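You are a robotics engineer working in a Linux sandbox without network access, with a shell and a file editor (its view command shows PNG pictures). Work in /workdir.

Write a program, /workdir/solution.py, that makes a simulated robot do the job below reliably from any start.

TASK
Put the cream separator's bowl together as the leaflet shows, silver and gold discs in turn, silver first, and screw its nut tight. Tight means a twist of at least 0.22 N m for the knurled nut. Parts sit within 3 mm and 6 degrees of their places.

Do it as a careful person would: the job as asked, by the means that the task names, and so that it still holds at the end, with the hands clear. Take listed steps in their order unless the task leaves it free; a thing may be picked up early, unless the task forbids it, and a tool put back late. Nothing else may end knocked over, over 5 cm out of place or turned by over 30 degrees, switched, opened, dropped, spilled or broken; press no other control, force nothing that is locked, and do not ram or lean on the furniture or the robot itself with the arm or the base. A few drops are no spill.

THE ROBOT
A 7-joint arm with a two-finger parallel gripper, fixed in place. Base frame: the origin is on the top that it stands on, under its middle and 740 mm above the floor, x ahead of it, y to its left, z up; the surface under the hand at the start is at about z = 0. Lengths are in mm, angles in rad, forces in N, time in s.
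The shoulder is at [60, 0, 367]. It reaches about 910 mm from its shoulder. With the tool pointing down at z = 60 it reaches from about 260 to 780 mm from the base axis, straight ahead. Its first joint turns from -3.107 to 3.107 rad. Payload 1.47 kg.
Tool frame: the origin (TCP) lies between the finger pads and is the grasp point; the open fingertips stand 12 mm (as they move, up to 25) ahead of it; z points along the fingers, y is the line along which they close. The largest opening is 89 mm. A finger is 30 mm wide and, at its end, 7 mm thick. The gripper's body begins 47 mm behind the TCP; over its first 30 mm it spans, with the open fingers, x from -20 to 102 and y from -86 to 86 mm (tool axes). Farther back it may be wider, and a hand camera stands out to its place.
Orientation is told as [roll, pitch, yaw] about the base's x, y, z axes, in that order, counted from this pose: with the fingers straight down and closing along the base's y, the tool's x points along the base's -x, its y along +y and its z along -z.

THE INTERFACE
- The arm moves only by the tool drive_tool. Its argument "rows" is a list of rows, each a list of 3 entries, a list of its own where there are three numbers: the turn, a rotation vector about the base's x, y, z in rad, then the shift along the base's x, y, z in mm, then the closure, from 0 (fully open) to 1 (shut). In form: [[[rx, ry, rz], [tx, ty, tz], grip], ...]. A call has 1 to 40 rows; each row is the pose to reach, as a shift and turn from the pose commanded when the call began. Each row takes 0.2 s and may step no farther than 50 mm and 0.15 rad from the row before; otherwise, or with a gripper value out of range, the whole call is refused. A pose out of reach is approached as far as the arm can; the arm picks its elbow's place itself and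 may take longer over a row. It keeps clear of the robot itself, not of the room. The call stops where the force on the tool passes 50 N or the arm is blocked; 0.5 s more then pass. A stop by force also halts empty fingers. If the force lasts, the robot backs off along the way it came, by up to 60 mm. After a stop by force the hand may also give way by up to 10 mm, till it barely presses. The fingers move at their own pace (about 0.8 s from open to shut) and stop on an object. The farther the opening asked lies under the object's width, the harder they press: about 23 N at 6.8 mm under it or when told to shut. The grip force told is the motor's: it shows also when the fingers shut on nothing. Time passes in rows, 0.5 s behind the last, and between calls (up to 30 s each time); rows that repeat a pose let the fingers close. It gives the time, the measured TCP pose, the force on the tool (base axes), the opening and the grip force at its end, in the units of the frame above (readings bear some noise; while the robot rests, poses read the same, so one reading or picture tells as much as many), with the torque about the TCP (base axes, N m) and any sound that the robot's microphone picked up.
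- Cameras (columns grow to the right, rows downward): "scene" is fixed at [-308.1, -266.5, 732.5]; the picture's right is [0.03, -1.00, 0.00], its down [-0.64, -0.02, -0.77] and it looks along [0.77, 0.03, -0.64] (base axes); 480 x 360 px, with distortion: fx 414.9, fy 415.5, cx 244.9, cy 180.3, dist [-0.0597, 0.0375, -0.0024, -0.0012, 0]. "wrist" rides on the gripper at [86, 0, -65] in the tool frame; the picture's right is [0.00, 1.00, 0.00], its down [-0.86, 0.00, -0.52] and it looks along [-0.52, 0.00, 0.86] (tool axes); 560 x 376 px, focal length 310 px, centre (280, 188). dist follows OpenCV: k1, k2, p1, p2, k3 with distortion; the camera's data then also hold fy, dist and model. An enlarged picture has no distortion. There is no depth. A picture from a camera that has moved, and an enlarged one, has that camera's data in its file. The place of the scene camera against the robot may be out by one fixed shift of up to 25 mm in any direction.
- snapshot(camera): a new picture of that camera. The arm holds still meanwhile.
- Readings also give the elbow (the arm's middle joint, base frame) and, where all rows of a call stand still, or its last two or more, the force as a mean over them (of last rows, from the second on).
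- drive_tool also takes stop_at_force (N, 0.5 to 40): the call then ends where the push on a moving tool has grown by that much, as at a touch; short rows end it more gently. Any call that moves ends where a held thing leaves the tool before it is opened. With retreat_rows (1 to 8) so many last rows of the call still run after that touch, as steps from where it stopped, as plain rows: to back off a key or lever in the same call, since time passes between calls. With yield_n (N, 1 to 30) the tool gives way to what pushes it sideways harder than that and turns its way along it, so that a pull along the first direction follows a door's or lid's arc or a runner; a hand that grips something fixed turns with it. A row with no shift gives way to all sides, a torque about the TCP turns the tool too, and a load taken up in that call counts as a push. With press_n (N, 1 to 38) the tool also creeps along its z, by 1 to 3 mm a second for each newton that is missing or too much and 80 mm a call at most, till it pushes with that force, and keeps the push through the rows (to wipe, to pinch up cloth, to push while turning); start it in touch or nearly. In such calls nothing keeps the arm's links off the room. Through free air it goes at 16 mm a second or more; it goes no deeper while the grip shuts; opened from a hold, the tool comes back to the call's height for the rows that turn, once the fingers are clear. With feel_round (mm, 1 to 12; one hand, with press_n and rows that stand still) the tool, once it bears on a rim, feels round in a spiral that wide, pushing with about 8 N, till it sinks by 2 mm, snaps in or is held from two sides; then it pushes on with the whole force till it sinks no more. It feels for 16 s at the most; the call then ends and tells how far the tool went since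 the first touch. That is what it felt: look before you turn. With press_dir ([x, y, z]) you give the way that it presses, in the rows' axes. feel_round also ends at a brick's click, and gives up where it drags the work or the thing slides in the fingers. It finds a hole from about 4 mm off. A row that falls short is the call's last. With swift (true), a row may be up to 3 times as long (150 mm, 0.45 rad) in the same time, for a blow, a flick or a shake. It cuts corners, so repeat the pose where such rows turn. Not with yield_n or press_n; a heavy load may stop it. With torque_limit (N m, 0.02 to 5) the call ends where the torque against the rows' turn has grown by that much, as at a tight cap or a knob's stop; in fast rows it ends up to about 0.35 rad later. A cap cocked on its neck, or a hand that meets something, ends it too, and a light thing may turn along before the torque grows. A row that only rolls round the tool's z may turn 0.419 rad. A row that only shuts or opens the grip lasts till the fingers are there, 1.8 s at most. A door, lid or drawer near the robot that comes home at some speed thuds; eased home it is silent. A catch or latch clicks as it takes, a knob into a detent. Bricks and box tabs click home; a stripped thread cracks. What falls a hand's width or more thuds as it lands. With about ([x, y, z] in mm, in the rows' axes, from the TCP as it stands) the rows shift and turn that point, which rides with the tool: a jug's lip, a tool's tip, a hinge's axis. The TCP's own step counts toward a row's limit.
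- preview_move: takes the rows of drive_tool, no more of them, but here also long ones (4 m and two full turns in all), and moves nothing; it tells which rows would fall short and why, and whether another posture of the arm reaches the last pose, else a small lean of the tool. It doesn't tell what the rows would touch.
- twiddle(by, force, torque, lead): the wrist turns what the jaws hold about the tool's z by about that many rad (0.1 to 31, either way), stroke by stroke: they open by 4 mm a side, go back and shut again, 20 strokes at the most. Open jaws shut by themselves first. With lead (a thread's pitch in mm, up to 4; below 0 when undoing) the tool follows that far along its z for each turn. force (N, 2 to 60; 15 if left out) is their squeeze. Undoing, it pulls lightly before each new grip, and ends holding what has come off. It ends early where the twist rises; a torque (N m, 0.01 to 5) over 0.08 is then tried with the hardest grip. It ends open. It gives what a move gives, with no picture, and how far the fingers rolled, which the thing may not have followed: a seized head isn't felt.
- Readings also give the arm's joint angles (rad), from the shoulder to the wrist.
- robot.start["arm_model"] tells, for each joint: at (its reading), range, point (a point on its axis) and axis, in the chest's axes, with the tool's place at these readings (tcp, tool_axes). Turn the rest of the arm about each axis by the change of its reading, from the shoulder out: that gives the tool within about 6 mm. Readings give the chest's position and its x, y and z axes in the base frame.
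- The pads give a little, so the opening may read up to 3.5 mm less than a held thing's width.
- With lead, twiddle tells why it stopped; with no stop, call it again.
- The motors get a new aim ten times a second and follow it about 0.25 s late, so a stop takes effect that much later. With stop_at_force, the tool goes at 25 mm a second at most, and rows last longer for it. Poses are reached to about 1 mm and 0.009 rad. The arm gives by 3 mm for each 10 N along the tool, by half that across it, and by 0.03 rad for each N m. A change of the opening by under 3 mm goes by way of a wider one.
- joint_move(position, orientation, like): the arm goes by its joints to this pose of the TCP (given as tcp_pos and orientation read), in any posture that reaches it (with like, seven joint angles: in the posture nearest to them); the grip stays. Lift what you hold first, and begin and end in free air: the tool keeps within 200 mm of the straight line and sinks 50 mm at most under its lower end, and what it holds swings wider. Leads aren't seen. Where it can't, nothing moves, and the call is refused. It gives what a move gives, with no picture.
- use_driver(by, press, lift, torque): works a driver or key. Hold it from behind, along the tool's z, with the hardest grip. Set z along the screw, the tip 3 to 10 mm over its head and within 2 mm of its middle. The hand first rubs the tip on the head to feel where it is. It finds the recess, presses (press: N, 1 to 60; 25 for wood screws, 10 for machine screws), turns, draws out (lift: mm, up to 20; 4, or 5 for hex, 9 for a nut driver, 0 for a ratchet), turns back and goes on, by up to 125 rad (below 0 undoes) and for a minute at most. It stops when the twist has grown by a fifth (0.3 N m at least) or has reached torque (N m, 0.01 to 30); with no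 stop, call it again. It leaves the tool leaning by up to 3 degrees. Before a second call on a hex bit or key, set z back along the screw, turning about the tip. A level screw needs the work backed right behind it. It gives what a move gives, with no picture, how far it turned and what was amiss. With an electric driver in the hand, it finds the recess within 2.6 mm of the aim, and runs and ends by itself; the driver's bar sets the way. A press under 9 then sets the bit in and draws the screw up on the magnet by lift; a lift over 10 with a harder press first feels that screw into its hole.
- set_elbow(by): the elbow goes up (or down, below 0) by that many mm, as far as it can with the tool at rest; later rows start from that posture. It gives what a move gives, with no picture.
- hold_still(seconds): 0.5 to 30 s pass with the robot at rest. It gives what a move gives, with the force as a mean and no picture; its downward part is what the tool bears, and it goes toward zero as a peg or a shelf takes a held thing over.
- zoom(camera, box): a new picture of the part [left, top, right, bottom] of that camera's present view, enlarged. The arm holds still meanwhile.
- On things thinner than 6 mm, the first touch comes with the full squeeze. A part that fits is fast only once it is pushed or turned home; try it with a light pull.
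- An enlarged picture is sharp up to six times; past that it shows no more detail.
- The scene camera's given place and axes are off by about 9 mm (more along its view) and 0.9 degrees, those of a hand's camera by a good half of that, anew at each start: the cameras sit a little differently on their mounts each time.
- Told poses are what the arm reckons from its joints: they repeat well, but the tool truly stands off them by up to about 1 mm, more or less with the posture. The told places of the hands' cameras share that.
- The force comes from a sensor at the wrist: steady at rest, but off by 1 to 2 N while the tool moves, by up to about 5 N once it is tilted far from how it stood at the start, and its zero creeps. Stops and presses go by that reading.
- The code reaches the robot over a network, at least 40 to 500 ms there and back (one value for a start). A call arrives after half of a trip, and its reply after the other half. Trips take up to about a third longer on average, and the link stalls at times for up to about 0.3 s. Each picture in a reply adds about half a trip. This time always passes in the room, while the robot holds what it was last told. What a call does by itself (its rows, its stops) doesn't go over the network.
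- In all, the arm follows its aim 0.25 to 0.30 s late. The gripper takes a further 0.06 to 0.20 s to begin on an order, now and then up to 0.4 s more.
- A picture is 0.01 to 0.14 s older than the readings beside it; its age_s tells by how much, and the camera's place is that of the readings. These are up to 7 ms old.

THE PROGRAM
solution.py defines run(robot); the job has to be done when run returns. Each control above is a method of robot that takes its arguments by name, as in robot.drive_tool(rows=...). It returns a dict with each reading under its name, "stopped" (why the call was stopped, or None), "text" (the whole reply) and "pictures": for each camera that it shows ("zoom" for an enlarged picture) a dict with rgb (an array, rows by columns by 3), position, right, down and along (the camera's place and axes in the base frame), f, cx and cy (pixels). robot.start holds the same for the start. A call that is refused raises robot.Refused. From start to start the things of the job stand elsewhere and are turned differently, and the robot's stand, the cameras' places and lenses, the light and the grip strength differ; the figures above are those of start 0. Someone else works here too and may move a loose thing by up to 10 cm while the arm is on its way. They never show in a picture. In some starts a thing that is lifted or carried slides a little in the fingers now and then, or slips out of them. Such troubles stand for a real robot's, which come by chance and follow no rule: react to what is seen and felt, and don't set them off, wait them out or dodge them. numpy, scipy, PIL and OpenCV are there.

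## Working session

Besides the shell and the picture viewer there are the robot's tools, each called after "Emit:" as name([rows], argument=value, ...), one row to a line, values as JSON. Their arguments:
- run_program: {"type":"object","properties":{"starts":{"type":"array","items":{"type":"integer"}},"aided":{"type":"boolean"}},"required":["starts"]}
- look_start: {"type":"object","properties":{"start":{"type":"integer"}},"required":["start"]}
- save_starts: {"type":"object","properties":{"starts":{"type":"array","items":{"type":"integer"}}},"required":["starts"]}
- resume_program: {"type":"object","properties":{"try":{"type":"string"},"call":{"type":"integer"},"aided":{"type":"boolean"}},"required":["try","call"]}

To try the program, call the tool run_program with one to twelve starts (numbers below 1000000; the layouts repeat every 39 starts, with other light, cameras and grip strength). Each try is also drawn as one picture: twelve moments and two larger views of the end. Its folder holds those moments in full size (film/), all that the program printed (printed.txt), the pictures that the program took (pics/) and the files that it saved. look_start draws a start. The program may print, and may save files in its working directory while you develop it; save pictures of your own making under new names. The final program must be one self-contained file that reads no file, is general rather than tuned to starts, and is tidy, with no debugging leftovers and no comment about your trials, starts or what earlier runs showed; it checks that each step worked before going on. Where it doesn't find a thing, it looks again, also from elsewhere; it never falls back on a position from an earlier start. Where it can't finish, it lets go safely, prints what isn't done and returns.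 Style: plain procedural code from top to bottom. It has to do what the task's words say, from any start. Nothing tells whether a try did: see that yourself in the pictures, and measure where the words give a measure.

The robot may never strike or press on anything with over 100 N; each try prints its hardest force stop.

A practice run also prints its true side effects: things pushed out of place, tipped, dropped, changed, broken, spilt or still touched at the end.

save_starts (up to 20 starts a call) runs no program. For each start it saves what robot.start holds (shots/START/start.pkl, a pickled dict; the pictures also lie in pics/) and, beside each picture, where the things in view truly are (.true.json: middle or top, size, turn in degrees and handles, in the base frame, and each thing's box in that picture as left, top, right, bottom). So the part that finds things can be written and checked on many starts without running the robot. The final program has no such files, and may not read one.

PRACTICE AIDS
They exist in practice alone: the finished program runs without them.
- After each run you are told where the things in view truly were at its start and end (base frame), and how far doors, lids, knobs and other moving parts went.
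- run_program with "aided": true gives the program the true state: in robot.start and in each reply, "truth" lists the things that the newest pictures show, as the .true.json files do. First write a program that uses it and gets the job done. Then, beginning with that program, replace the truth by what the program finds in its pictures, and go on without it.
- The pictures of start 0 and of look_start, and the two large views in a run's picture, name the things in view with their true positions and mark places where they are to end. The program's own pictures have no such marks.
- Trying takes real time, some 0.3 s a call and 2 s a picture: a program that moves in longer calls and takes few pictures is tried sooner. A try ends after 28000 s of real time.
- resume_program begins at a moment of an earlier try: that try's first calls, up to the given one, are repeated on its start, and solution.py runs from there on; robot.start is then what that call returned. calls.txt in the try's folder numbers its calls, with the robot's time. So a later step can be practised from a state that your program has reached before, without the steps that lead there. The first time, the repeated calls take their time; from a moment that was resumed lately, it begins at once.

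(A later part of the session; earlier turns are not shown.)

```bash
cd /workdir; cat src/15_tumbled.py src/20_arm.py
```

```text
# ---------------------------------------------------------------- finding a part that has tumbled

def height_of(kind):
    return max(SHAPES[kind].body[-1][1], 4.0)


def radius_of(kind):
    return max(radius for radius, _ in SHAPES[kind].body)


def reach_of(kind):
    return np.hypot(radius_of(kind), height_of(kind) / 2)


def middle_of(part):
    return part.foot + height_of(part.kind) / 2 * part.axis


def surface_of(part):
    """Points round the corners of the part's profile."""
    return part.foot + np.vstack([circle(*corner, 24) for corner in SHAPES[part.kind].body]) @ frame_of(part.axis).T


def coloured(view, colour):
    """Where the picture has this colour."""
    return has_colour(chroma(cv2.GaussianBlur(view.rgb, (0, 0), 1)) - view.tint, colour) & (view.clear > 0)


def covered(view, blocks):
    """Where the picture shows any of these convex sets of points."""
    mask = np.zeros(view.clear.shape, np.uint8)
    for block in blocks:
        block = block[(block - view.position) @ view.axes[2] > 20]
        if len(block):
            cv2.fillConvexPoly(mask, cv2.convexHull(project(view, block).round().astype(np.int32)), 1)
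    return mask > 0


def edge_field(view, colour, place, cell, half):
    """The directions of the edges near this colour, as doubled angles, on a coarse square round a place."""
    step = cell * view.f[0] / ((place - view.position) @ view.axes[2])
    level = cv2.GaussianBlur(view.soft, (0, 0), 0.3 * step)
    gx, gy = (cv2.Sobel(level, cv2.CV_32F, i, 1 - i, scale=0.125 * step) for i in (1, 0))
    xx, yy, xy = (gx * gx).sum(-1), (gy * gy).sum(-1), (gx * gy).sum(-1)
    near = cv2.GaussianBlur(coloured(view, colour).astype(np.float32), (0, 0), 2 * step)
    field = np.dstack([xx - yy, 2 * xy]) * (np.clip(0.3 + 4 * near, 0, 1) * view.clear / (xx + yy + 0.05 ** 2))[..., None]
    corner = project(view, place) - half * step
    grid = corner + step * np.dstack(np.meshgrid(*[np.arange(2 * half + 1)] * 2))
    return sample(cv2.GaussianBlur(field, (0, 0), 0.9 * step), grid), corner, step


def pose_guesses(views, kind, place, known):
    """The likeliest poses of a part near a place, whichever way it lies."""
    size = int(reach_of(kind) / 1.2) + 2
    fields = [edge_field(view, SHAPES[kind].colour, place, 1.5, size + 42) for view in views]
    steps = np.arange(-44, 44.1, 2)
    middles = (place + np.stack(np.meshgrid(steps, steps, steps[8:-4]), -1)).reshape(-1, len(steps), 3)
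    taken = sum(np.linalg.norm(middles - middle_of(other), axis=-1) < 4.5 for other in known)
    lookups = [(project(view, middles) - corner) / step - size for view, (_, corner, step) in zip(views, fields)]
    ups = 1 - np.arange(0.5, 400) / 200
    rounds = np.arange(400) * np.pi * (3 - 5 ** 0.5)
    guesses = []
    for axis in np.c_[np.sqrt(1 - ups ** 2)[:, None] * np.c_[np.cos(rounds), np.sin(rounds)], ups]:
        part = Record(kind=kind, foot=place - height_of(kind) / 2 * axis, axis=axis, tumbled=True)
        score = -1.0 * (middles[..., 2] < place[2] - surface_of(part)[:, 2].min() - 4) - taken
        for view, (field, _, step), lookup in zip(views, fields, lookups):
            points, tangents, _, _ = outline(view, part)
            along = project(view, points + tangents) - project(view, points)
            columns, rows = np.clip(((project(view, points) - project(view, place)) / step).round() + size, 0, 2 * size).T
            template = np.zeros((2 * size + 1, 2 * size + 1, 2), np.float32)
            angles = 2 * np.arctan2(along[:, 0], -along[:, 1])
            template[rows.astype(int), columns.astype(int)] = np.c_[np.cos(angles), np.sin(angles)]
            fit = cv2.matchTemplate(field, template, cv2.TM_CCORR) / (template.any(-1).sum() + 30)
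            score += sample(fit, lookup) / len(views)
        part.foot, part.score = part.foot + middles.reshape(-1, 3)[score.argmax()] - place, score.max()
        guesses.append(part)
    distinct = []
    for part in sorted(guesses, key=lambda part: -part.score):
        if all(part.axis @ other.axis < 0.96 or np.linalg.norm(part.foot - other.foot) > 12 for other in distinct):
            distinct.append(part)
    return distinct[:12]


def turn_over(part):
    """Take the part's other face for its foot."""
    part.foot, part.axis = part.foot + height_of(part.kind) * part.axis, -part.axis


def settled(part, last_axis):
    """Take a part that is all but upright or on the bench as being so, and a two-faced one as facing as it did."""
    if part.kind in TWO_FACED and part.axis @ last_axis < 0:
        turn_over(part)
    if abs(part.axis[2]) > 0.997:
        part.axis = np.sign(part.axis[2]) * UP
    lowest, rests = surface_of(part)[:, 2].min(), SHAPES[part.kind].rests
    if part.axis[2] == 1 and abs(lowest - rests - 1) < 4:
        part.foot[2], part.tumbled = rests, False
    elif lowest < 4.5:
        part.foot[2] -= lowest
    return part


def sunk_in(part, boxes):
    """How deep the part would be in the bench or in one of these obstacles."""
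    points = surface_of(part)
    return -min(points[:, 2].min(), corner_gap(beside(points, boxes), points[:, 2:] - boxes[:, 6]).min())


def can_lie_so(job, part):
    """Whether the part would rest on something, without being sunk in the bench or a fixed thing."""
    return sunk_in(part, obstacles(job, job.parts)) < 5.5 and sunk_in(part, obstacles(job)) > -10


def tumbled_in(job, views, kind, place):
    """The part of this kind that the pictures show near a place, unless it is a known one; or None."""
    others = round_about(job, place)
    known = [other for other in others if other.kind == kind]
    fits = [fit_part(views, guess, (20, 20, 20, 0.5), (5, 3, 2, 1.5), others)
            for guess in pose_guesses(views, kind, place, known)]
    fits = [part for part in fits if part.shown > 0.3 and can_lie_so(job, part) and shows_colour(views, part, others)
            and all(np.linalg.norm(middle_of(part) - middle_of(other)) > 5 for other in known)]
    return max(fits, key=lambda part: part.support, default=None)


# ---------------------------------------------------------------- the arm

def wrapped(angle):
    return (angle + np.pi) % (2 * np.pi) - np.pi


def heading_of(point):
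    return np.arctan2(point[..., 1] - SHOULDER[1], point[..., 0] - SHOULDER[0])


def hand_axes(azimuth, tilt):
    """The tool's axes with the camera toward this azimuth, and the wrist leaning away from it by tilt."""
    return turn(np.multiply.outer(azimuth - np.pi, UP)) @ turn([0, tilt, 0]) @ FINGERS_DOWN


def finger_tip(width):
    """How far the fingertips stand ahead of the TCP at this opening."""
    return np.interp(width, [0, 20, 34, 45, 60, 75, 89], [23.6, 24.4, 23.8, 22.8, 20.4, 16.6, 11.5])


def arm_model(start):
    model, chest = start["arm_model"], np.array(start["chest position"])
    return Record(at=np.array(model["at"]), range=np.array(model["range"]), points=model["point"] + chest,
                  axes=unit(np.array(model["axis"])), tcp=model["tcp"] + chest,
                  tool=Rotation.from_matrix(np.transpose(model["tool_axes"])).as_matrix())


def arm_frames(arm, angles):
    """Joint points, joint axes, TCPs and tool axes for rows of joint angles."""
    rotation, shift, points, axes = np.tile(np.eye(3), (len(angles), 1, 1)), 0.0, [], []
    for point, axis, change in zip(arm.points, arm.axes, (angles - arm.at).T):
        points.append(rotation @ point + shift)
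        axes.append(rotation @ axis)
        rotation = rotation @ turn(np.outer(change, axis))
        shift = points[-1] - rotation @ point
    return np.stack(points, 1), np.stack(axes, 1), rotation @ arm.tcp + shift, rotation @ arm.tool


def solve_arm(arm, tcps, tools):
    """Elbow-up joint angles for rows of tool poses, and by how much each falls short."""
    heading = heading_of(tcps)
    lean = tools[:, 0, 2] * np.cos(heading) + tools[:, 1, 2] * np.sin(heading)
    angles = np.tile([0, 0.6, 0, 2.1, 0, 0.0, 0], (len(tcps), 1))
    angles[:, 0], angles[:, 5] = heading, 0.9 - lean
    angles[:, 6] = wrapped(heading - np.arctan2(tools[:, 1, 0], tools[:, 0, 0]))
    for step in range(50):
        points, axes, tcp, tool = arm_frames(arm, angles)
        miss = np.c_[(tcps - tcp) / 300, Rotation.from_matrix(tools @ tool.transpose(0, 2, 1)).as_rotvec()]
        slopes = np.concatenate([np.cross(axes, tcp[:, None] - points) / 300, axes], -1)
        beyond = angles - np.clip(angles, *(arm.range + [0.3, -0.3]).T)
        near_limit, swivel = 0.01 * (beyond != 0) * (step < 44), np.eye(7)[2] * 6e-4 * (step < 44)
        damping = (near_limit + swivel + 3e-4)[:, None] * np.eye(7)
        change = np.linalg.solve(slopes @ slopes.transpose(0, 2, 1) + damping, slopes @ miss[..., None]
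                                 - (near_limit * beyond + swivel * angles)[..., None])[..., 0]
        change /= np.maximum(np.abs(change).max(1, keepdims=True) / 0.3, 1)
        angles = np.clip(angles + change, *(arm.range + [0.04, -0.04]).T)
    return angles, 300 * np.linalg.norm(miss, axis=1)


def hand_balls(width):
    """Balls (x, y, z, radius in tool axes) that fill the hand at this opening; the pads come first."""
    tip, side = finger_tip(width), width / 2
    half = [(x, side + 3.5, tip - back, 4.5) for x in (-11, 0, 11) for back in (4.5, 17, 30)]
    half += [(0, side + 6, tip - 45, 14), (0, side + 19, tip - 60, 13), (0, side + 29, tip - 75, 14),
             (3, 26, -71, 25), (0, 20, -105, 34)]
    pairs = [(x, sign * y, z, radius) for x, y, z, radius in half for sign in (1, -1)]
    return np.array(pairs + [(3, 0, -70, 24), (-38, 0, -101, 25), (91, 0, -76, 26), (62, 0, -102, 15),
                             (0, 0, -150, 46), (0, 0, -200, 50)])


def boxes_of(part):
    """Round columns that cover a part."""
    radii, heights = np.array(SHAPES[part.kind].body).T
    levels = np.linspace(heights[0], heights[-1], 6 + 6 * (heights[-1] > 50))
    levels = np.unique(np.r_[heights[:-1], levels].round())
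    radii = np.interp(levels, heights, radii)
    middles = part.foot + np.outer(levels, part.axis)
    return np.c_[middles[:, :2], np.zeros((len(levels), 3)), radii, middles[:, 2] + 1 + radii * np.hypot(*part.axis[:2])]


def obstacles(job, skip=()):
    standing = [part for part in job.parts + job.bowl if not any(part is other for other in skip)]
    return np.vstack([job.fixtures + job.walls + job.rest] + [boxes_of(part) for part in standing])


def corner_gap(one, other):
    """The distance to a corner, from the distances to its two faces; below zero inside."""
    return np.hypot(np.maximum(one, 0), np.maximum(other, 0)) + np.minimum(np.maximum(one, other), 0)


def beside(points, boxes):
    """The level distance from each point to each box."""
    x, y = points[..., None, 0] - boxes[:, 0], points[..., None, 1] - boxes[:, 1]
    cos, sin = np.cos(boxes[:, 4]), np.sin(boxes[:, 4])
    return corner_gap(np.abs(x * cos + y * sin) - boxes[:, 2], np.abs(y * cos - x * sin) - boxes[:, 3]) - boxes[:, 5]


def beyond_area(job, points):
    return (points[..., :2] @ job.area[:, :2].T + job.area[:, 2]).max(-1)


def before_leaflet(job, points):
    return sample(job.leaflet, (points[..., :2] - WORKSPACE[0]) / CELL, cv2.BORDER_REPLICATE)


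def crowding(job, balls, radii, boxes, may_touch_bench=0):
    """For rows of balls, a cost for their nearness to things, and how deep they would go into one.

    The leaflet leans from its lower edge toward a wall. Over what lies beyond the known area a funnel is kept free.
    """
    height = balls[..., 2]
    near = (beside(balls.mean(1), boxes) < 260).any(0)
    things = corner_gap(beside(balls, boxes[near]), height[..., None] - boxes[near, 6])
    leaflet = 0.87 * (before_leaflet(job, balls) + 0.55 * np.minimum(height, 240))
    bench = height + 30 * (np.arange(len(radii)) < may_touch_bench)
    funnel = np.minimum(65 + 0.6 * height, 200) - beyond_area(job, balls)
    room = (np.dstack([funnel, leaflet, bench, things]) - radii[:, None]).min(1)
    depth = np.maximum(-room[:, 1:].min(1), 0)
    return np.linalg.norm(np.maximum(22 - room, 0) ** 2, axis=1) / 50 + 15 * (room.min(1) < 0) + 6 * depth, depth


def hand_crowding(job, tcps, tools, width, boxes):
    hand = hand_balls(width)
    return crowding(job, tcps[:, None] + hand[:, :3] @ tools.transpose(0, 2, 1), hand[:, 3], boxes, may_touch_bench=18)


def rate_arm(job, tcps, tools, boxes):
    """Joint angles for rows of tool poses and a cost for each: reach, the forearm's room, limits, easy postures."""
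    angles, short = solve_arm(job.arm, tcps, tools)
    points, share = arm_frames(job.arm, angles)[0], np.linspace(0, 1, 6)[:, None]
    forearm = points[:, None, 5] * (1 - share) + points[:, None, 3] * share
    margin = np.minimum(angles - job.arm.range[:, 0], job.arm.range[:, 1] - angles).min(1)
    cost = (UNREACHABLE * (short > 1) + 2 * short + crowding(job, forearm, np.full(6, 58), boxes)[0]
            + 20 * np.maximum(0.3 - margin, 0) + 6 * np.maximum(0.45 - angles[:, 5], 0)
            + 6 * np.maximum(0.9 - angles[:, 3], 0) + 6 * np.maximum(-0.5 - angles[:, 1], 0)
            + 2 * np.abs(angles[:, 2]) + 0.3 * np.abs(angles[:, 6]))
    return angles, cost


def rate_poses(job, tcps, tools, width, skip=()):
    """Joint angles and the whole cost for rows of tool poses."""
    boxes = obstacles(job, skip)
    angles, cost = rate_arm(job, tcps, tools, boxes)
    return angles, cost + hand_crowding(job, tcps, tools, width, boxes)[0]


def overhead(tcps, tools):
    """These TCPs, raised or lowered till the hand is just above everything."""
    hand = hand_balls(45)
    lowest = (tools[..., 2, :] @ hand[:, :3].T - hand[:, 3]).min(-1)
    return tcps * [1, 1, 0] + np.multiply.outer(TRAVEL_HEIGHT - lowest, UP)
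```

```bash
cd /workdir; cat src/30_move.py; 
```

```text
# ---------------------------------------------------------------- moving and looking

class Trouble(Exception):
    """A step that cannot be done."""


def order(job, control, **arguments):
    job.reading = getattr(job.robot, control)(**arguments)
    return job.reading


def told_pose(reading):
    """The TCP and the tool's axes, as the arm reckons them."""
    return np.array(reading["tcp_pos"]), Rotation.from_euler("xyz", reading["orientation"]).as_matrix() @ FINGERS_DOWN


def arm_error(job, reading):
    """The turn and the shift that take a told place to the true one, since the joints read a little wrong."""
    _, _, tcps, tools = arm_frames(job.arm, reading["joint angles"] + np.outer([0, 1], job.joint_errors))
    swing = tools[1] @ tools[0].T
    return swing, tcps[1] - swing @ tcps[0]


def pose_of(job, reading=None):
    """The true TCP and tool axes, now or at an earlier reading."""
    (swing, offset), (tcp, tool) = arm_error(job, reading or job.reading), told_pose(reading or job.reading)
    return swing @ tcp + offset, swing @ tool


def tcp_of(job):
    return pose_of(job)[0]


def swing_between(before, after):
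    return Rotation.from_matrix(after @ before.T).as_rotvec()


def drive(job, poses, step=40.0, **limits):
    """Go in straight lines through these (TCP, tool axes), step mm a row, and come to rest.

    Tells whether the hand got there.
    """
    true_swing, offset = arm_error(job, job.reading)
    poses = [((tcp - offset) @ true_swing, true_swing.T @ tool) for tcp, tool in poses]
    while poses:
        from_tcp, from_tool = told_pose(job.reading)
        path = [(from_tcp, from_tool)]
        for tcp, tool in poses:
            (last_tcp, last_tool), swing = path[-1], swing_between(path[-1][1], tool)
            count = int(max(np.linalg.norm(tcp - last_tcp) / step, np.linalg.norm(swing) / 0.13)) + 1
            path += [(last_tcp + share * (tcp - last_tcp), turn(share * swing) @ last_tool)
                     for share in np.arange(1, count + 1) / count]
        rows = [[swing_between(from_tool, tool).tolist(), (tcp - from_tcp).tolist(), 1 - job.opening / WIDEST]
                for tcp, tool in path[1:40]]
        rows = rows[:np.argmax([np.linalg.norm(row[0]) > 2.9 for row in rows] + [True])]
        reply = order(job, "drive_tool", rows=rows + rows[-1:], **limits)
        (tcp, tool), (aim_tcp, aim_tool) = told_pose(reply), path[len(rows)]
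        if reply["stopped"] or np.linalg.norm(aim_tcp - tcp) > 8 or np.linalg.norm(swing_between(tool, aim_tool)) > 0.1:
            return False
        poses = path[len(rows) + 1:]
    return True


def shift(job, by, step=40.0, **limits):
    """Move the hand by this much without turning it."""
    tcp, tool = pose_of(job)
    return drive(job, [(tcp + by, tool)], step, **limits)


def rise(job):
    """Go straight up till the hand is above everything."""
    missing = overhead(*pose_of(job))[2] - tcp_of(job)[2]
    if missing > 20:
        shift(job, missing * UP)


def set_fingers(job, opening):
    job.opening = float(opening)
    shift(job, np.zeros(3))


def arc_to(job, tcp, tool):
    """Go to this pose, keeping off the shoulder and turning about the vertical, so that a held part stays level."""
    from_tcp, from_tool = pose_of(job)
    headings = np.unwrap([heading_of(from_tcp), heading_of(tcp)])
    radii = [np.linalg.norm(end[:2] - SHOULDER) for end in (from_tcp, tcp)]
    azimuths = headings + wrapped([np.arctan2(end[1, 0], end[0, 0]) for end in (from_tool, tool)] - headings)
    spin = azimuths[1] - azimuths[0]
    rest = swing_between(from_tool, turn(-spin * UP) @ tool)
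    count = int(max(np.linalg.norm(tcp - from_tcp) / 36, (abs(spin) + np.linalg.norm(rest)) / 0.12)) + 1
    poses = []
    for share in np.arange(1, count + 1) / count:
        point = from_tcp + share * (tcp - from_tcp)
        outward = point[:2] - SHOULDER
        point[:2] = SHOULDER + unit(outward) * max(np.linalg.norm(outward), min(*radii, 330))
        poses.append((point, turn(share * spin * UP) @ turn(share * rest) @ from_tool))
    return drive(job, poses)


def swing_to(job, tcp, tool, angles):
    """Go by the joints, which also sets the arm's posture; or on an arc, if the arm finds no such way."""
    orientation = Rotation.from_matrix(tool @ FINGERS_DOWN).as_euler("xyz")
    try:
        reply = order(job, "joint_move", position=tcp.tolist(), orientation=orientation.tolist(), like=angles.tolist())
    except job.robot.Refused:
        return arc_to(job, tcp, tool)
    return not reply["stopped"]


def way_costs(job, starts, ends):
    """How crowded the hand gets at worst on each way by the joints from one posture to another."""
    _, _, tcps, tools = arm_frames(job.arm, np.linspace(starts, ends, 15).reshape(-1, 7))
    return hand_crowding(job, tcps, tools, WIDEST, obstacles(job))[0].reshape(15, -1).max(0)


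def way_to(job, here, angles):
    """The stops on the way to a posture, and the way's cost. One stop, drawn in or raised, leads round things."""
    _, _, (tcp,), (tool,) = arm_frames(job.arm, (here + angles)[None] / 2)
    outward = np.r_[unit(tcp[:2] - SHOULDER), 0]
    tcps = np.array([tcp + out * outward + up * UP for out in (-240, -160, -80, 0, 80) for up in (0, 70, 140)])
    stops, costs = rate_poses(job, tcps, np.tile(tool, (len(tcps), 1, 1)), WIDEST)
    costs += np.maximum(way_costs(job, here, stops), way_costs(job, stops, angles)) + effort(job, stops) + 3
    best, direct = np.argmin(costs), way_costs(job, here, angles)[0]
    if min(direct, costs[best]) > 12 or costs[best] < direct: print("   way", direct.round(1), costs[best].round(1), way_costs(job, here, here).round(1))  # DEBUG
    return ([(tcps[best], tool, stops[best])], costs[best]) if costs[best] < direct else ([], direct)


def travel(job, tcp, tool, angles):
    """Take the hand to a pose above everything, unless the way is too crowded. Tells whether it got there.

    If it meets something on the way, it goes back.
    """
    rise(job)
    start, here = pose_of(job), np.array(job.reading["joint angles"])
    stops, cost = way_to(job, here, angles)
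    if cost > way_costs(job, here, here)[0] + TOO_CROWDED:
        return False
    arrived = all(swing_to(job, *stop) for stop in stops + [(tcp, tool, angles)])
    if "force" in (job.reading["stopped"] or ""):
        swing_to(job, *start, here)
    return arrived


def eye_of(start):
    """The hand's camera in the tool's axes."""
    eye, (tcp, tool) = make_view(start["pictures"]["wrist"]), told_pose(start)
    eye.position, eye.axes = eye.told = (eye.position - tcp) @ tool, eye.axes @ tool
    return eye


def box_round(job, point, span):
    """The part of the hand camera's present view that shows span mm round a point."""
    eye, (tcp, tool) = job.eye, pose_of(job)
    point, size = (point - tcp) @ tool, np.array(eye.clear.shape[::-1])
    half = np.minimum(eye.f[0] * span / ((point - eye.position) @ eye.axes[2]) * size / size[1], size) / 2
    middle = np.clip(project(eye, point), half, size - half)
    return np.r_[middle - half, middle + half].tolist()


def mask_robot(job, view):
    """Mark the fingers and the robot's plate as being in a picture's way."""
    tcp, tool = pose_of(job, view.reading)
    tip, side = finger_tip(view.reading["grip_width"]), view.reading["grip_width"] / 2
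    pad = [(x, side + y, tip - z) for x in (-16, 16) for y in (-0.5, 9) for z in (-1, 50)]
    link = [(x, side + y, tip - z) for x in (-12, 12) for y, z in ((5, 15), (14, 15), (45, 70), (0, 70))]
    blocks = [tcp + (np.array(block) * [1, sign, 1]) @ tool.T for block in (pad, link) for sign in (1, -1)]
    plate = [(x, y, z) for x in np.linspace(*PLATE[:, 0], 12) for y in np.linspace(*PLATE[:, 1], 12) for z in (70, PLATE_TOP)]
    view.in_the_way = blocks + [np.array(plate)]
    view.clear[:] = ~covered(view, view.in_the_way)


def look(job, point=None, span=110):
    """A picture from the hand's camera, enlarged round a point if one is given."""
    if point is None:
        view = make_view(job.robot.snapshot(camera="wrist")["pictures"]["wrist"])
    else:
        view = make_view(job.robot.zoom(camera="wrist", box=box_round(job, point, span))["pictures"]["zoom"])
    view.reading = job.reading
    remount(view, job.mount, *arm_error(job, view.reading))
    mask_robot(job, view)
    view.tint = bench_tint(view) if job.tint is None else job.tint
    return view


def effort(job, angles):
    """A small cost for the way from the present posture."""
    return 0.25 * np.abs(angles - job.reading["joint angles"]).sum(1)


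def aim_camera(job, point, distance, tools, preference):
    """Turn the camera on a point from this far, with the best of these tool axes; preference is a cost for each.

    Tells whether it could.
    """
    tcps = point - tools @ (CAMERA + distance * SIGHT_LINE)
    angles, cost = rate_poses(job, tcps, tools, WIDEST)
    best = np.argmin(cost + preference + effort(job, angles))
    if cost[best] > 20: print("   aim", point.round(), cost[best].round(1))  # DEBUG
    return cost[best] < TOO_CROWDED and travel(job, tcps[best], tools[best], angles[best])


def look_down(job, place, height, side=None):
    """A picture from straight above a place, or from as near to it as the arm can go.

    side: the azimuth, counted from the arm's heading, that the camera should rather take.
    """
    too_far = max(beyond_area(job, place) - 90, 0)
    outward = place[:2] - too_far * unit(place[:2] - np.mean(job.places, axis=0) + 1e-6) - SHOULDER
    point = np.r_[SHOULDER + unit(outward) * np.clip(np.linalg.norm(outward), 240, 680), 0]
    preference = 0 if side is None else 6 * np.abs(wrapped(AZIMUTHS - side))
    aim_camera(job, point, height, hand_axes(heading_of(point) + AZIMUTHS, CAMERA_DOWN), preference)
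    return look(job)


def look_aslant(job, point, side, span):
    """An enlarged picture of span mm round a point, from about this side of the arm's heading; or None."""
    tools = np.vstack([hand_axes(heading_of(point) + AZIMUTHS, tilt) for tilt in (0.1, 0.5, 0.95)])
    wanted = unit(circle(0.47, 1, 1, heading_of(point) + side))
    aimed = aim_camera(job, point, 300, tools, 20 * np.linalg.norm(tools @ SIGHT_LINE + wanted, axis=1))
    return look(job, point, span) if aimed else None
```

```bash
cd /workdir; cat src/40_find.py; 
```

```text
# ---------------------------------------------------------------- taking stock

def apart(one, other):
    return np.linalg.norm(one.foot[:2] - other.foot[:2])


def round_about(job, place, skip=None):
    """The known parts near a place."""
    return [part for part in job.parts + job.bowl if part is not skip and np.linalg.norm(part.foot[:2] - place[:2]) < 150]


def forget(job, part):
    job.parts = [other for other in job.parts if other is not part]


def is_missing(job, kind):
    return sum(part.kind == kind for part in job.parts + job.bowl) < ASSEMBLY.count(kind)


def overlaps(part, others):
    return any(apart(part, other) < radius_of(part.kind) + radius_of(other.kind) - 6 for other in others)


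def sightings_in(view):
    """Every part that the picture seems to show, each with the pixel of its middle."""
    found = [part for kind in SHAPES for part in detect(view, kind, least=0.5)]
    for part in found:
        part.view, part.level = view, np.mean(SHAPES[part.kind].edges, axis=0)[1]
        part.pixel = project(view, part.foot + part.level * UP)
    return found


def grouped(sightings, within):
    """The sightings that different pictures agree on, the best confirmed group first."""
    groups = []
    for part in sorted(sightings, key=lambda part: -part.score):
        part.foot = ground_point(part.view, part.pixel, SHAPES[part.kind].rests + part.level) - part.level * UP
        same = [group for group in groups if group[0].kind == part.kind and apart(group[0], part) < within]
        if not same:
            groups.append([part])
        elif all(other.view is not part.view for other in same[0]):
            same[0].append(part)
    groups = [group for group in groups if len(group) > 1]
    return sorted(groups, key=lambda group: -sum(part.score ** 2 for part in group))


def stock_of(groups):
    """The groups that can be real: no more of a kind than there are, and no two in one place."""
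    kept = []
    for group in groups:
        part = group[0]
        wanted = sum(other[0].kind == part.kind for other in kept) < (["base"] + ASSEMBLY).count(part.kind)
        if wanted and not overlaps(part, [other[0] for other in kept]):
            kept.append(group)
    return kept


def finger_marks(eye, views):
    """Points on the open fingers' inner edges, the pixels at which these edges show, and their normals.

    The fingers are dark in every picture, while what lies behind them changes.
    """
    brightest, marks = cv2.GaussianBlur(np.max([view.rgb.mean(-1) for view in views], axis=0), (0, 0), 1), []
    for side, ends in product((1, -1), PAD_EDGES):
        points, inward = np.linspace(*ends, 8) * [1, side, 1], np.array([-side, 0])
        pixels = project(eye, points)
        normal = unit(pixels[-1] - pixels[0])[::-1] * [1, -1]
        lines = pixels[:, None] + np.outer(np.arange(-20, 20.1, 0.25), inward)
        rises = sample(brightest, lines + inward) - sample(brightest, lines - inward)
        marks += [(point, line[rise.argmax()], normal * (rise.max() > 8)) for point, line, rise in zip(points, lines, rises)]
    return [np.array(column) for column in zip(*marks)]


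def calibrate(job, views, groups, finger_weight):
    """Find the errors of the camera's mount and of the joints, from parts seen in several pictures and the fingers."""
    def misses(errors):
        job.mount, job.joint_errors = errors[:6], errors[6:]
        remount(job.eye, job.mount)
        for view in views:
            remount(view, job.mount, *arm_error(job, view.reading))
        places = [np.array([ground_point(part.view, part.pixel, SHAPES[part.kind].rests + part.level)
                            for part in group]) for group in groups]
        return np.r_[np.ravel([miss for place in places for miss in place - place.mean(0)]),
                     finger_weight * ((project(job.eye, points) - pixels) * normals).sum(1), errors / ERROR_SPREAD]

    points, pixels, normals = finger_marks(job.eye, views)
    misses(least_squares(misses, np.r_[job.mount, job.joint_errors], x_scale=ERROR_SPREAD, loss="soft_l1",
                         f_scale=0.6, ftol=1e-4).x)
    for view in views:
        mask_robot(job, view)


def board_in_scene(job):
    """Roughly where the blue drying board lies, from the fixed camera."""
    view = make_view(job.robot.start["pictures"]["scene"])
    tint = chroma(cv2.GaussianBlur(view.rgb, (0, 0), 1)) - bench_tint(view)
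    blue = ((tint[..., 1] - tint[..., 0] > 0.5) & (tint[..., 0] < -0.12)).astype(np.uint8)
    count, _, sizes, middles = cv2.connectedComponentsWithStats(blue)
    return ground_point(view, middles[1 + sizes[1:, 4].argmax()], 10)[:2] if count > 1 else tcp_of(job)[:2]


def mark_area(job, places):
    """Note the area that is known to be free of walls: these places and the robot's own."""
    job.places += [place[:2] for place in places]
    job.area = ConvexHull([SHOULDER + [0, 20], SHOULDER - [0, 20]] + job.places).equations


def survey(job):
    """Look over the bench from above till the base and every part have shown in two pictures."""
    board = board_in_scene(job)
    mark_area(job, [board, tcp_of(job)])
    middle = SHOULDER + 480 * unit(board - SHOULDER)
    stations = [(middle, 520, 1.4), (middle, 520, -1.4), (board, 480, None), (tcp_of(job), 520, None)]
    views, sightings, base, stock = [], [], None, []
    while stations and (len(views) < 4 or len(stock) < 1 + len(ASSEMBLY)):
        views.append(look_down(job, *stations.pop(0)))
        job.tint = views[0].tint
        sightings += sightings_in(views[-1])
        stock = stock_of(grouped(sightings, 28))
        if len(views) > 2 and stock:
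            for within, finger_weight in ((28, 0), (10, 1), (10, 1)):
                calibrate(job, views, stock_of(grouped(sightings, within)), finger_weight)
            stock = stock_of(grouped(sightings, 5))
        bases = [group[0] for group in stock if group[0].kind == "base"]
        if bases and base is None:
            base = bases[0].foot[:2]
            board = np.mean([board] + [part.foot[:2] for part in sightings if part.kind == "gold disc"], axis=0)
            mark_area(job, [base])
            around = [base + 170 * circle(1, 0, 5, heading_of(base))[k, :2] for k in (0, 2, 3, 1, 4)]
            stations = ([(base, 320, 0.0), (base, 520, None), (board, 480, None)]
                        + [(place, 480, None) for place in around] + [(board, 520, 0.0)])
    found = [Record(kind=group[0].kind, foot=np.median([part.foot for part in group], axis=0), axis=UP)
             for group in stock]
    job.bowl = [part for part in found if part.kind == "base"]
    job.parts = [part for part in found if part.kind != "base"]
    mark_area(job, [part.foot for part in found])
    if not job.bowl:
        raise Trouble("the bowl's base was not found")
    job.perches = [part.foot.copy() for part in found if SHAPES[part.kind].rests > 0]
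    mark_fixtures(job, views)
    mark_leaflet(job, views)
    views += [look_down(job, part.foot, 520) for part in found if part.kind == "ring"]
    mark_leaflet(job, views)
    mark_bare_bench(job, views)


def wood_yaw(view, middle, points):
    """The yaw at which these points round a middle lie best on wood, and how well they do."""
    yaws = np.radians(np.arange(0, 180, 2))
    redness = np.clip(chroma(cv2.GaussianBlur(view.rgb, (0, 0), 1))[..., 0] - view.tint[0], 0, 0.2) * view.clear
    placings = middle + points @ turn(np.outer(yaws, UP)).transpose(0, 2, 1)
    scores = sample(redness.astype(np.float32), project(view, placings)).mean(1)
    return yaws[scores.argmax()], scores.max()


def mark_fixtures(job, views):
    """Note the base's block, the drying board and its pegs as obstacles."""
    base = job.bowl[0].foot
    view = min(views, key=lambda view: np.linalg.norm(view.position - base))
    border = circle(1, 0, 90) / np.abs(circle(1, 0, 90)).max(1, keepdims=True)
    yaw, _ = wood_yaw(view, base, np.vstack([border * (BLOCK - inside) + BLOCK * UP for inside in (1, 3)]))
    job.fixtures.append([*base[:2], *BLOCK[:2], yaw, 0, BLOCK[2]])
    job.pegs = [part.foot[:2].copy() for part in job.parts if part.kind in PLAIN_DISCS]
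    job.fixtures += [[*peg, 0, 0, 0, 12, 44] for peg in job.pegs]
    if len(job.pegs) > 2:
        middle, axes = np.mean(job.pegs, axis=0), np.linalg.eigh(np.cov(np.transpose(job.pegs)))[1]
        halves = np.abs((job.pegs - middle) @ axes).max(0) + 33
        job.fixtures.append([*middle, *halves, np.arctan2(axes[1, 0], axes[0, 0]), 0, 9])


def mark_rest(job, view, ring):
    """Note the wooden rails that the ring lies on as obstacles."""
    along = np.arange(-44, 45, 4.0)
    bars = np.array([(x, y, 0) for x in along for y in (-23, 23)] + [(0, 1.1 * y, 0) for y in along])
    yaw, score = wood_yaw(view, ring.foot, bars[np.abs(np.linalg.norm(bars, axis=1) - 36) > 6])
    if score > 0.06:
        across = 23 * np.array([-np.sin(yaw), np.cos(yaw)])
        job.rest = [[*(ring.foot[:2] + side * across), *halves, yaw, 0, 12]
                    for side, halves in ((-1, (45, 4)), (1, (45, 4)), (0, (5, 50)))]


def unexplained(job, view, colour, height):
    """The cells of the bench, taken at this height, where a picture has this colour and no known thing."""
    blocks = [surface_of(part) for part in job.parts + job.bowl if colour == SHAPES[part.kind].colour]
    if colour == "grey":
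        blocks += [np.r_[peg, 0] + np.vstack([circle(13, z, 12) for z in (8, 44)]) for peg in job.pegs]
        blocks += [surface_of(job.bowl[0])]
    known = cv2.dilate(covered(view, blocks + view.in_the_way).astype(np.uint8), np.ones((5, 5))) > 0
    lit = view.rgb.max(-1) > (0.2 if colour == "blue" else 0.42) * np.percentile(view.rgb[..., 0], 80)
    new = coloured(view, colour) & lit & ~known
    return sample(new.astype(np.float32), project(view, GROUND + height * UP)) > 0.5


def mark_leaflet(job, views):
    """Map the distance to the leaflet, a wide pale patch that is rich in contrast, and to all that lies behind it."""
    paper, edges = np.zeros(GROUND.shape[:2], np.uint8), []
    cells = [(part.foot[:2] - WORKSPACE[0]) / CELL for part in job.parts + job.bowl]
    for view in views:
        grey = cv2.morphologyEx(unexplained(job, view, "grey", 0).astype(np.uint8), cv2.MORPH_OPEN, np.ones((2, 2)))
        brightness = sample(view.soft, project(view, GROUND))[..., 2]
        for patch in cv2.findContours(grey, cv2.RETR_EXTERNAL, cv2.CHAIN_APPROX_NONE)[0]:
            if cv2.contourArea(patch) * CELL ** 2 < 5000:
                continue
            contrast = np.ptp(np.percentile(brightness[cv2.fillPoly(np.zeros_like(paper), [patch], 1) > 0], [8, 92]))
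            shade = cv2.convexHull(np.vstack([patch, patch + (200 * unit(patch - cells[-1])).astype(patch.dtype)]))
            edge = front_edge(job, WORKSPACE[0] + CELL * patch[:, 0])
            holds_part = any(cv2.pointPolygonTest(shade, cell.tolist(), False) > 0 for cell in cells)
            if contrast > 0.45 and edge.room > 10 and not holds_part:
                cv2.fillConvexPoly(paper, shade, 1)
                edges.append(edge)
    outside, inside = (cv2.distanceTransform(mask, cv2.DIST_L2, 5) for mask in (1 - paper, paper))
    job.leaflet = CELL * np.minimum(outside - inside, 400)
    job.walls = [max(edges, key=lambda edge: edge.length).wall] if edges else []


def front_edge(job, rim):
    """The straight edge of a patch that faces the parts: its length, the wall behind it, and the room before that."""
    toward = rim.mean(0) - np.mean(job.places, axis=0)
    yaws = np.arctan2(toward[1], toward[0]) + np.radians(np.arange(-70, 70))
    normals = np.c_[np.cos(yaws), np.sin(yaws)]
    fronts = np.percentile(rim @ normals.T, 5, axis=0)
    lengths = (np.abs(rim @ normals.T - fronts) < 4).sum(0)
    best = lengths.argmax()
    wall = [*(fronts[best] + WALL_GAP + 500) * normals[best], 500, 2000, yaws[best], 0, 2000]
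    before = np.array([SHOULDER] + [part.foot[:2] for part in job.parts + job.bowl])
    return Record(length=lengths[best], wall=wall, room=beside(before, np.array([wall])).min())


def mark_bare_bench(job, views):
    """Add the widest bare stretches of bench, near the parts and far from the wall, to the known area."""
    seen = bare = 0
    for view in views:
        pixels = project(view, GROUND)
        shown = sample(view.clear, pixels) > 0.99
        tint = sample(chroma(cv2.GaussianBlur(view.rgb, (0, 0), 2)), pixels) - view.tint
        seen, bare = seen + shown, bare + shown * (np.abs(tint).max(-1) < 0.075)
    bare = cv2.medianBlur(((bare > 0.7 * seen) & (job.leaflet > 0)).astype(np.uint8), 7)
    room = CELL * cv2.distanceTransform(bare, cv2.DIST_L2, 5)
    if job.walls:
        room[beside(GROUND, np.array(job.walls))[..., 0] < 350] = 0
    worth = (np.minimum(room, 140) - np.abs(np.linalg.norm(GROUND[..., :2] - SHOULDER, axis=-1) - 480) / 5
             - np.maximum(beyond_area(job, GROUND), 0) / 5)
    for _ in range(2):
        cell = np.unravel_index(np.argmax(worth * (room > 90)), worth.shape)
        if room[cell] > 90:
            mark_area(job, [GROUND[cell]])
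        room[np.linalg.norm(GROUND - GROUND[cell], axis=-1) < 150] = 0


def update_parts(job, view):
    """Bring the list of loose parts up to date with a picture, since someone may have moved one."""
    doubtful = []
    for part in job.parts:
        others = round_about(job, part.foot, part)
        in_plain_view = unit(view.position - part.foot)[2] > 0.65 and outline(view, part, others)[3] > 0.55
        if in_plain_view and not getattr(part, "tumbled", False):
            again = fit_part([view], part, (20, 20, 0.01, 1e-4), (3, 1.5, 0.8), others)
            if again.support > (0.5 if shows_colour([view], again, others) else 0.7):
                part.foot = again.foot
            else:
                doubtful.append(part)
                print("   doubtful", part.kind, part.foot.round(), round(again.support, 2))  # DEBUG
    for part in doubtful:
        forget(job, part)
    seen = [part for kind in GRASPS if is_missing(job, kind) for part in detect(view, kind)]
    for part in sorted(seen, key=lambda part: -part.score):
        if (is_missing(job, part.kind) and not overlaps(part, job.parts + job.bowl)
                and before_leaflet(job, part.foot[None])[0] > 0):
            print("   found", part.kind, part.foot.round(), round(part.score, 2))  # DEBUG
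            part.foot[2] = SHAPES[part.kind].rests
            job.parts.append(part)
            mark_area(job, [part.foot])


def examine(job, kind, place):
    """Look at a place from three sides. Returns the part of this kind that lies there, in any pose, or None."""
    for _ in range(2):
        views = [look_aslant(job, place, side, 2 * reach_of(kind) + 95) for side in (2.0, 0.0, -2.0)]
        views = [view for view in views if view is not None]
        part = tumbled_in(job, views, kind, place) if views else None
        print("   examine", kind, place.round(), part and (middle_of(part).round(1), part.axis.round(2), round(part.support, 2)))  # DEBUG
        if part is None or part.support < 0.4:
            return None
        if np.linalg.norm(middle_of(part) - place) < 32:
            break
        place = np.r_[middle_of(part)[:2], max(middle_of(part)[2], 20)]
    return part if part.support > SURE_FIT[kind] else None


def stray_spots(job, view, kind, near):
    """Places where a picture shows something new of this part's colour, the likeliest first."""
    colour, height = SHAPES[kind].colour, max(reach_of(kind) - 8, 20)
    cells = unexplained(job, view, colour, height) & (job.leaflet > height)
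    cells = cv2.morphologyEx(cells.astype(np.uint8), cv2.MORPH_OPEN, np.ones((1, 1) if colour == "red" else (3, 3)))
    cells = cv2.morphologyEx(cells, cv2.MORPH_CLOSE, np.ones((5, 5)))
    _, _, sizes, middles = cv2.connectedComponentsWithStats(cells)
    spots, areas = np.c_[WORKSPACE[0] + CELL * middles, np.full(len(middles), height)], sizes[:, 4] * CELL ** 2
    worth = np.sqrt(np.minimum(areas, 1500)) - np.linalg.norm(spots[:, :2] - near[:2], axis=1) / 15
    likely = (areas > 120) & (areas < 15000) & (beyond_area(job, spots) < 280)
    return [spots[k] for k in np.argsort(-worth) if likely[k]]


def search(job, kind, near):
    """Look for a part that is not where it was: round a place first, then all over the bench. Returns it or None."""
    base, tried = job.bowl[0].foot, []
    for number, station in enumerate([near, near, base, *job.pegs[:1], *(base + circle(280, 0, 5, heading_of(base)))]):
        view = look_down(job, station, 500, 1.4 * (-1) ** number)
        for spot in stray_spots(job, view, kind, near)[:3]:
            if all(np.linalg.norm(spot - other) > 25 for other in tried) and np.linalg.norm(spot[:2] - SHOULDER) < 860:
                tried.append(spot)
                part = examine(job, kind, spot)
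                if part is not None:
                    return part
    return None
```

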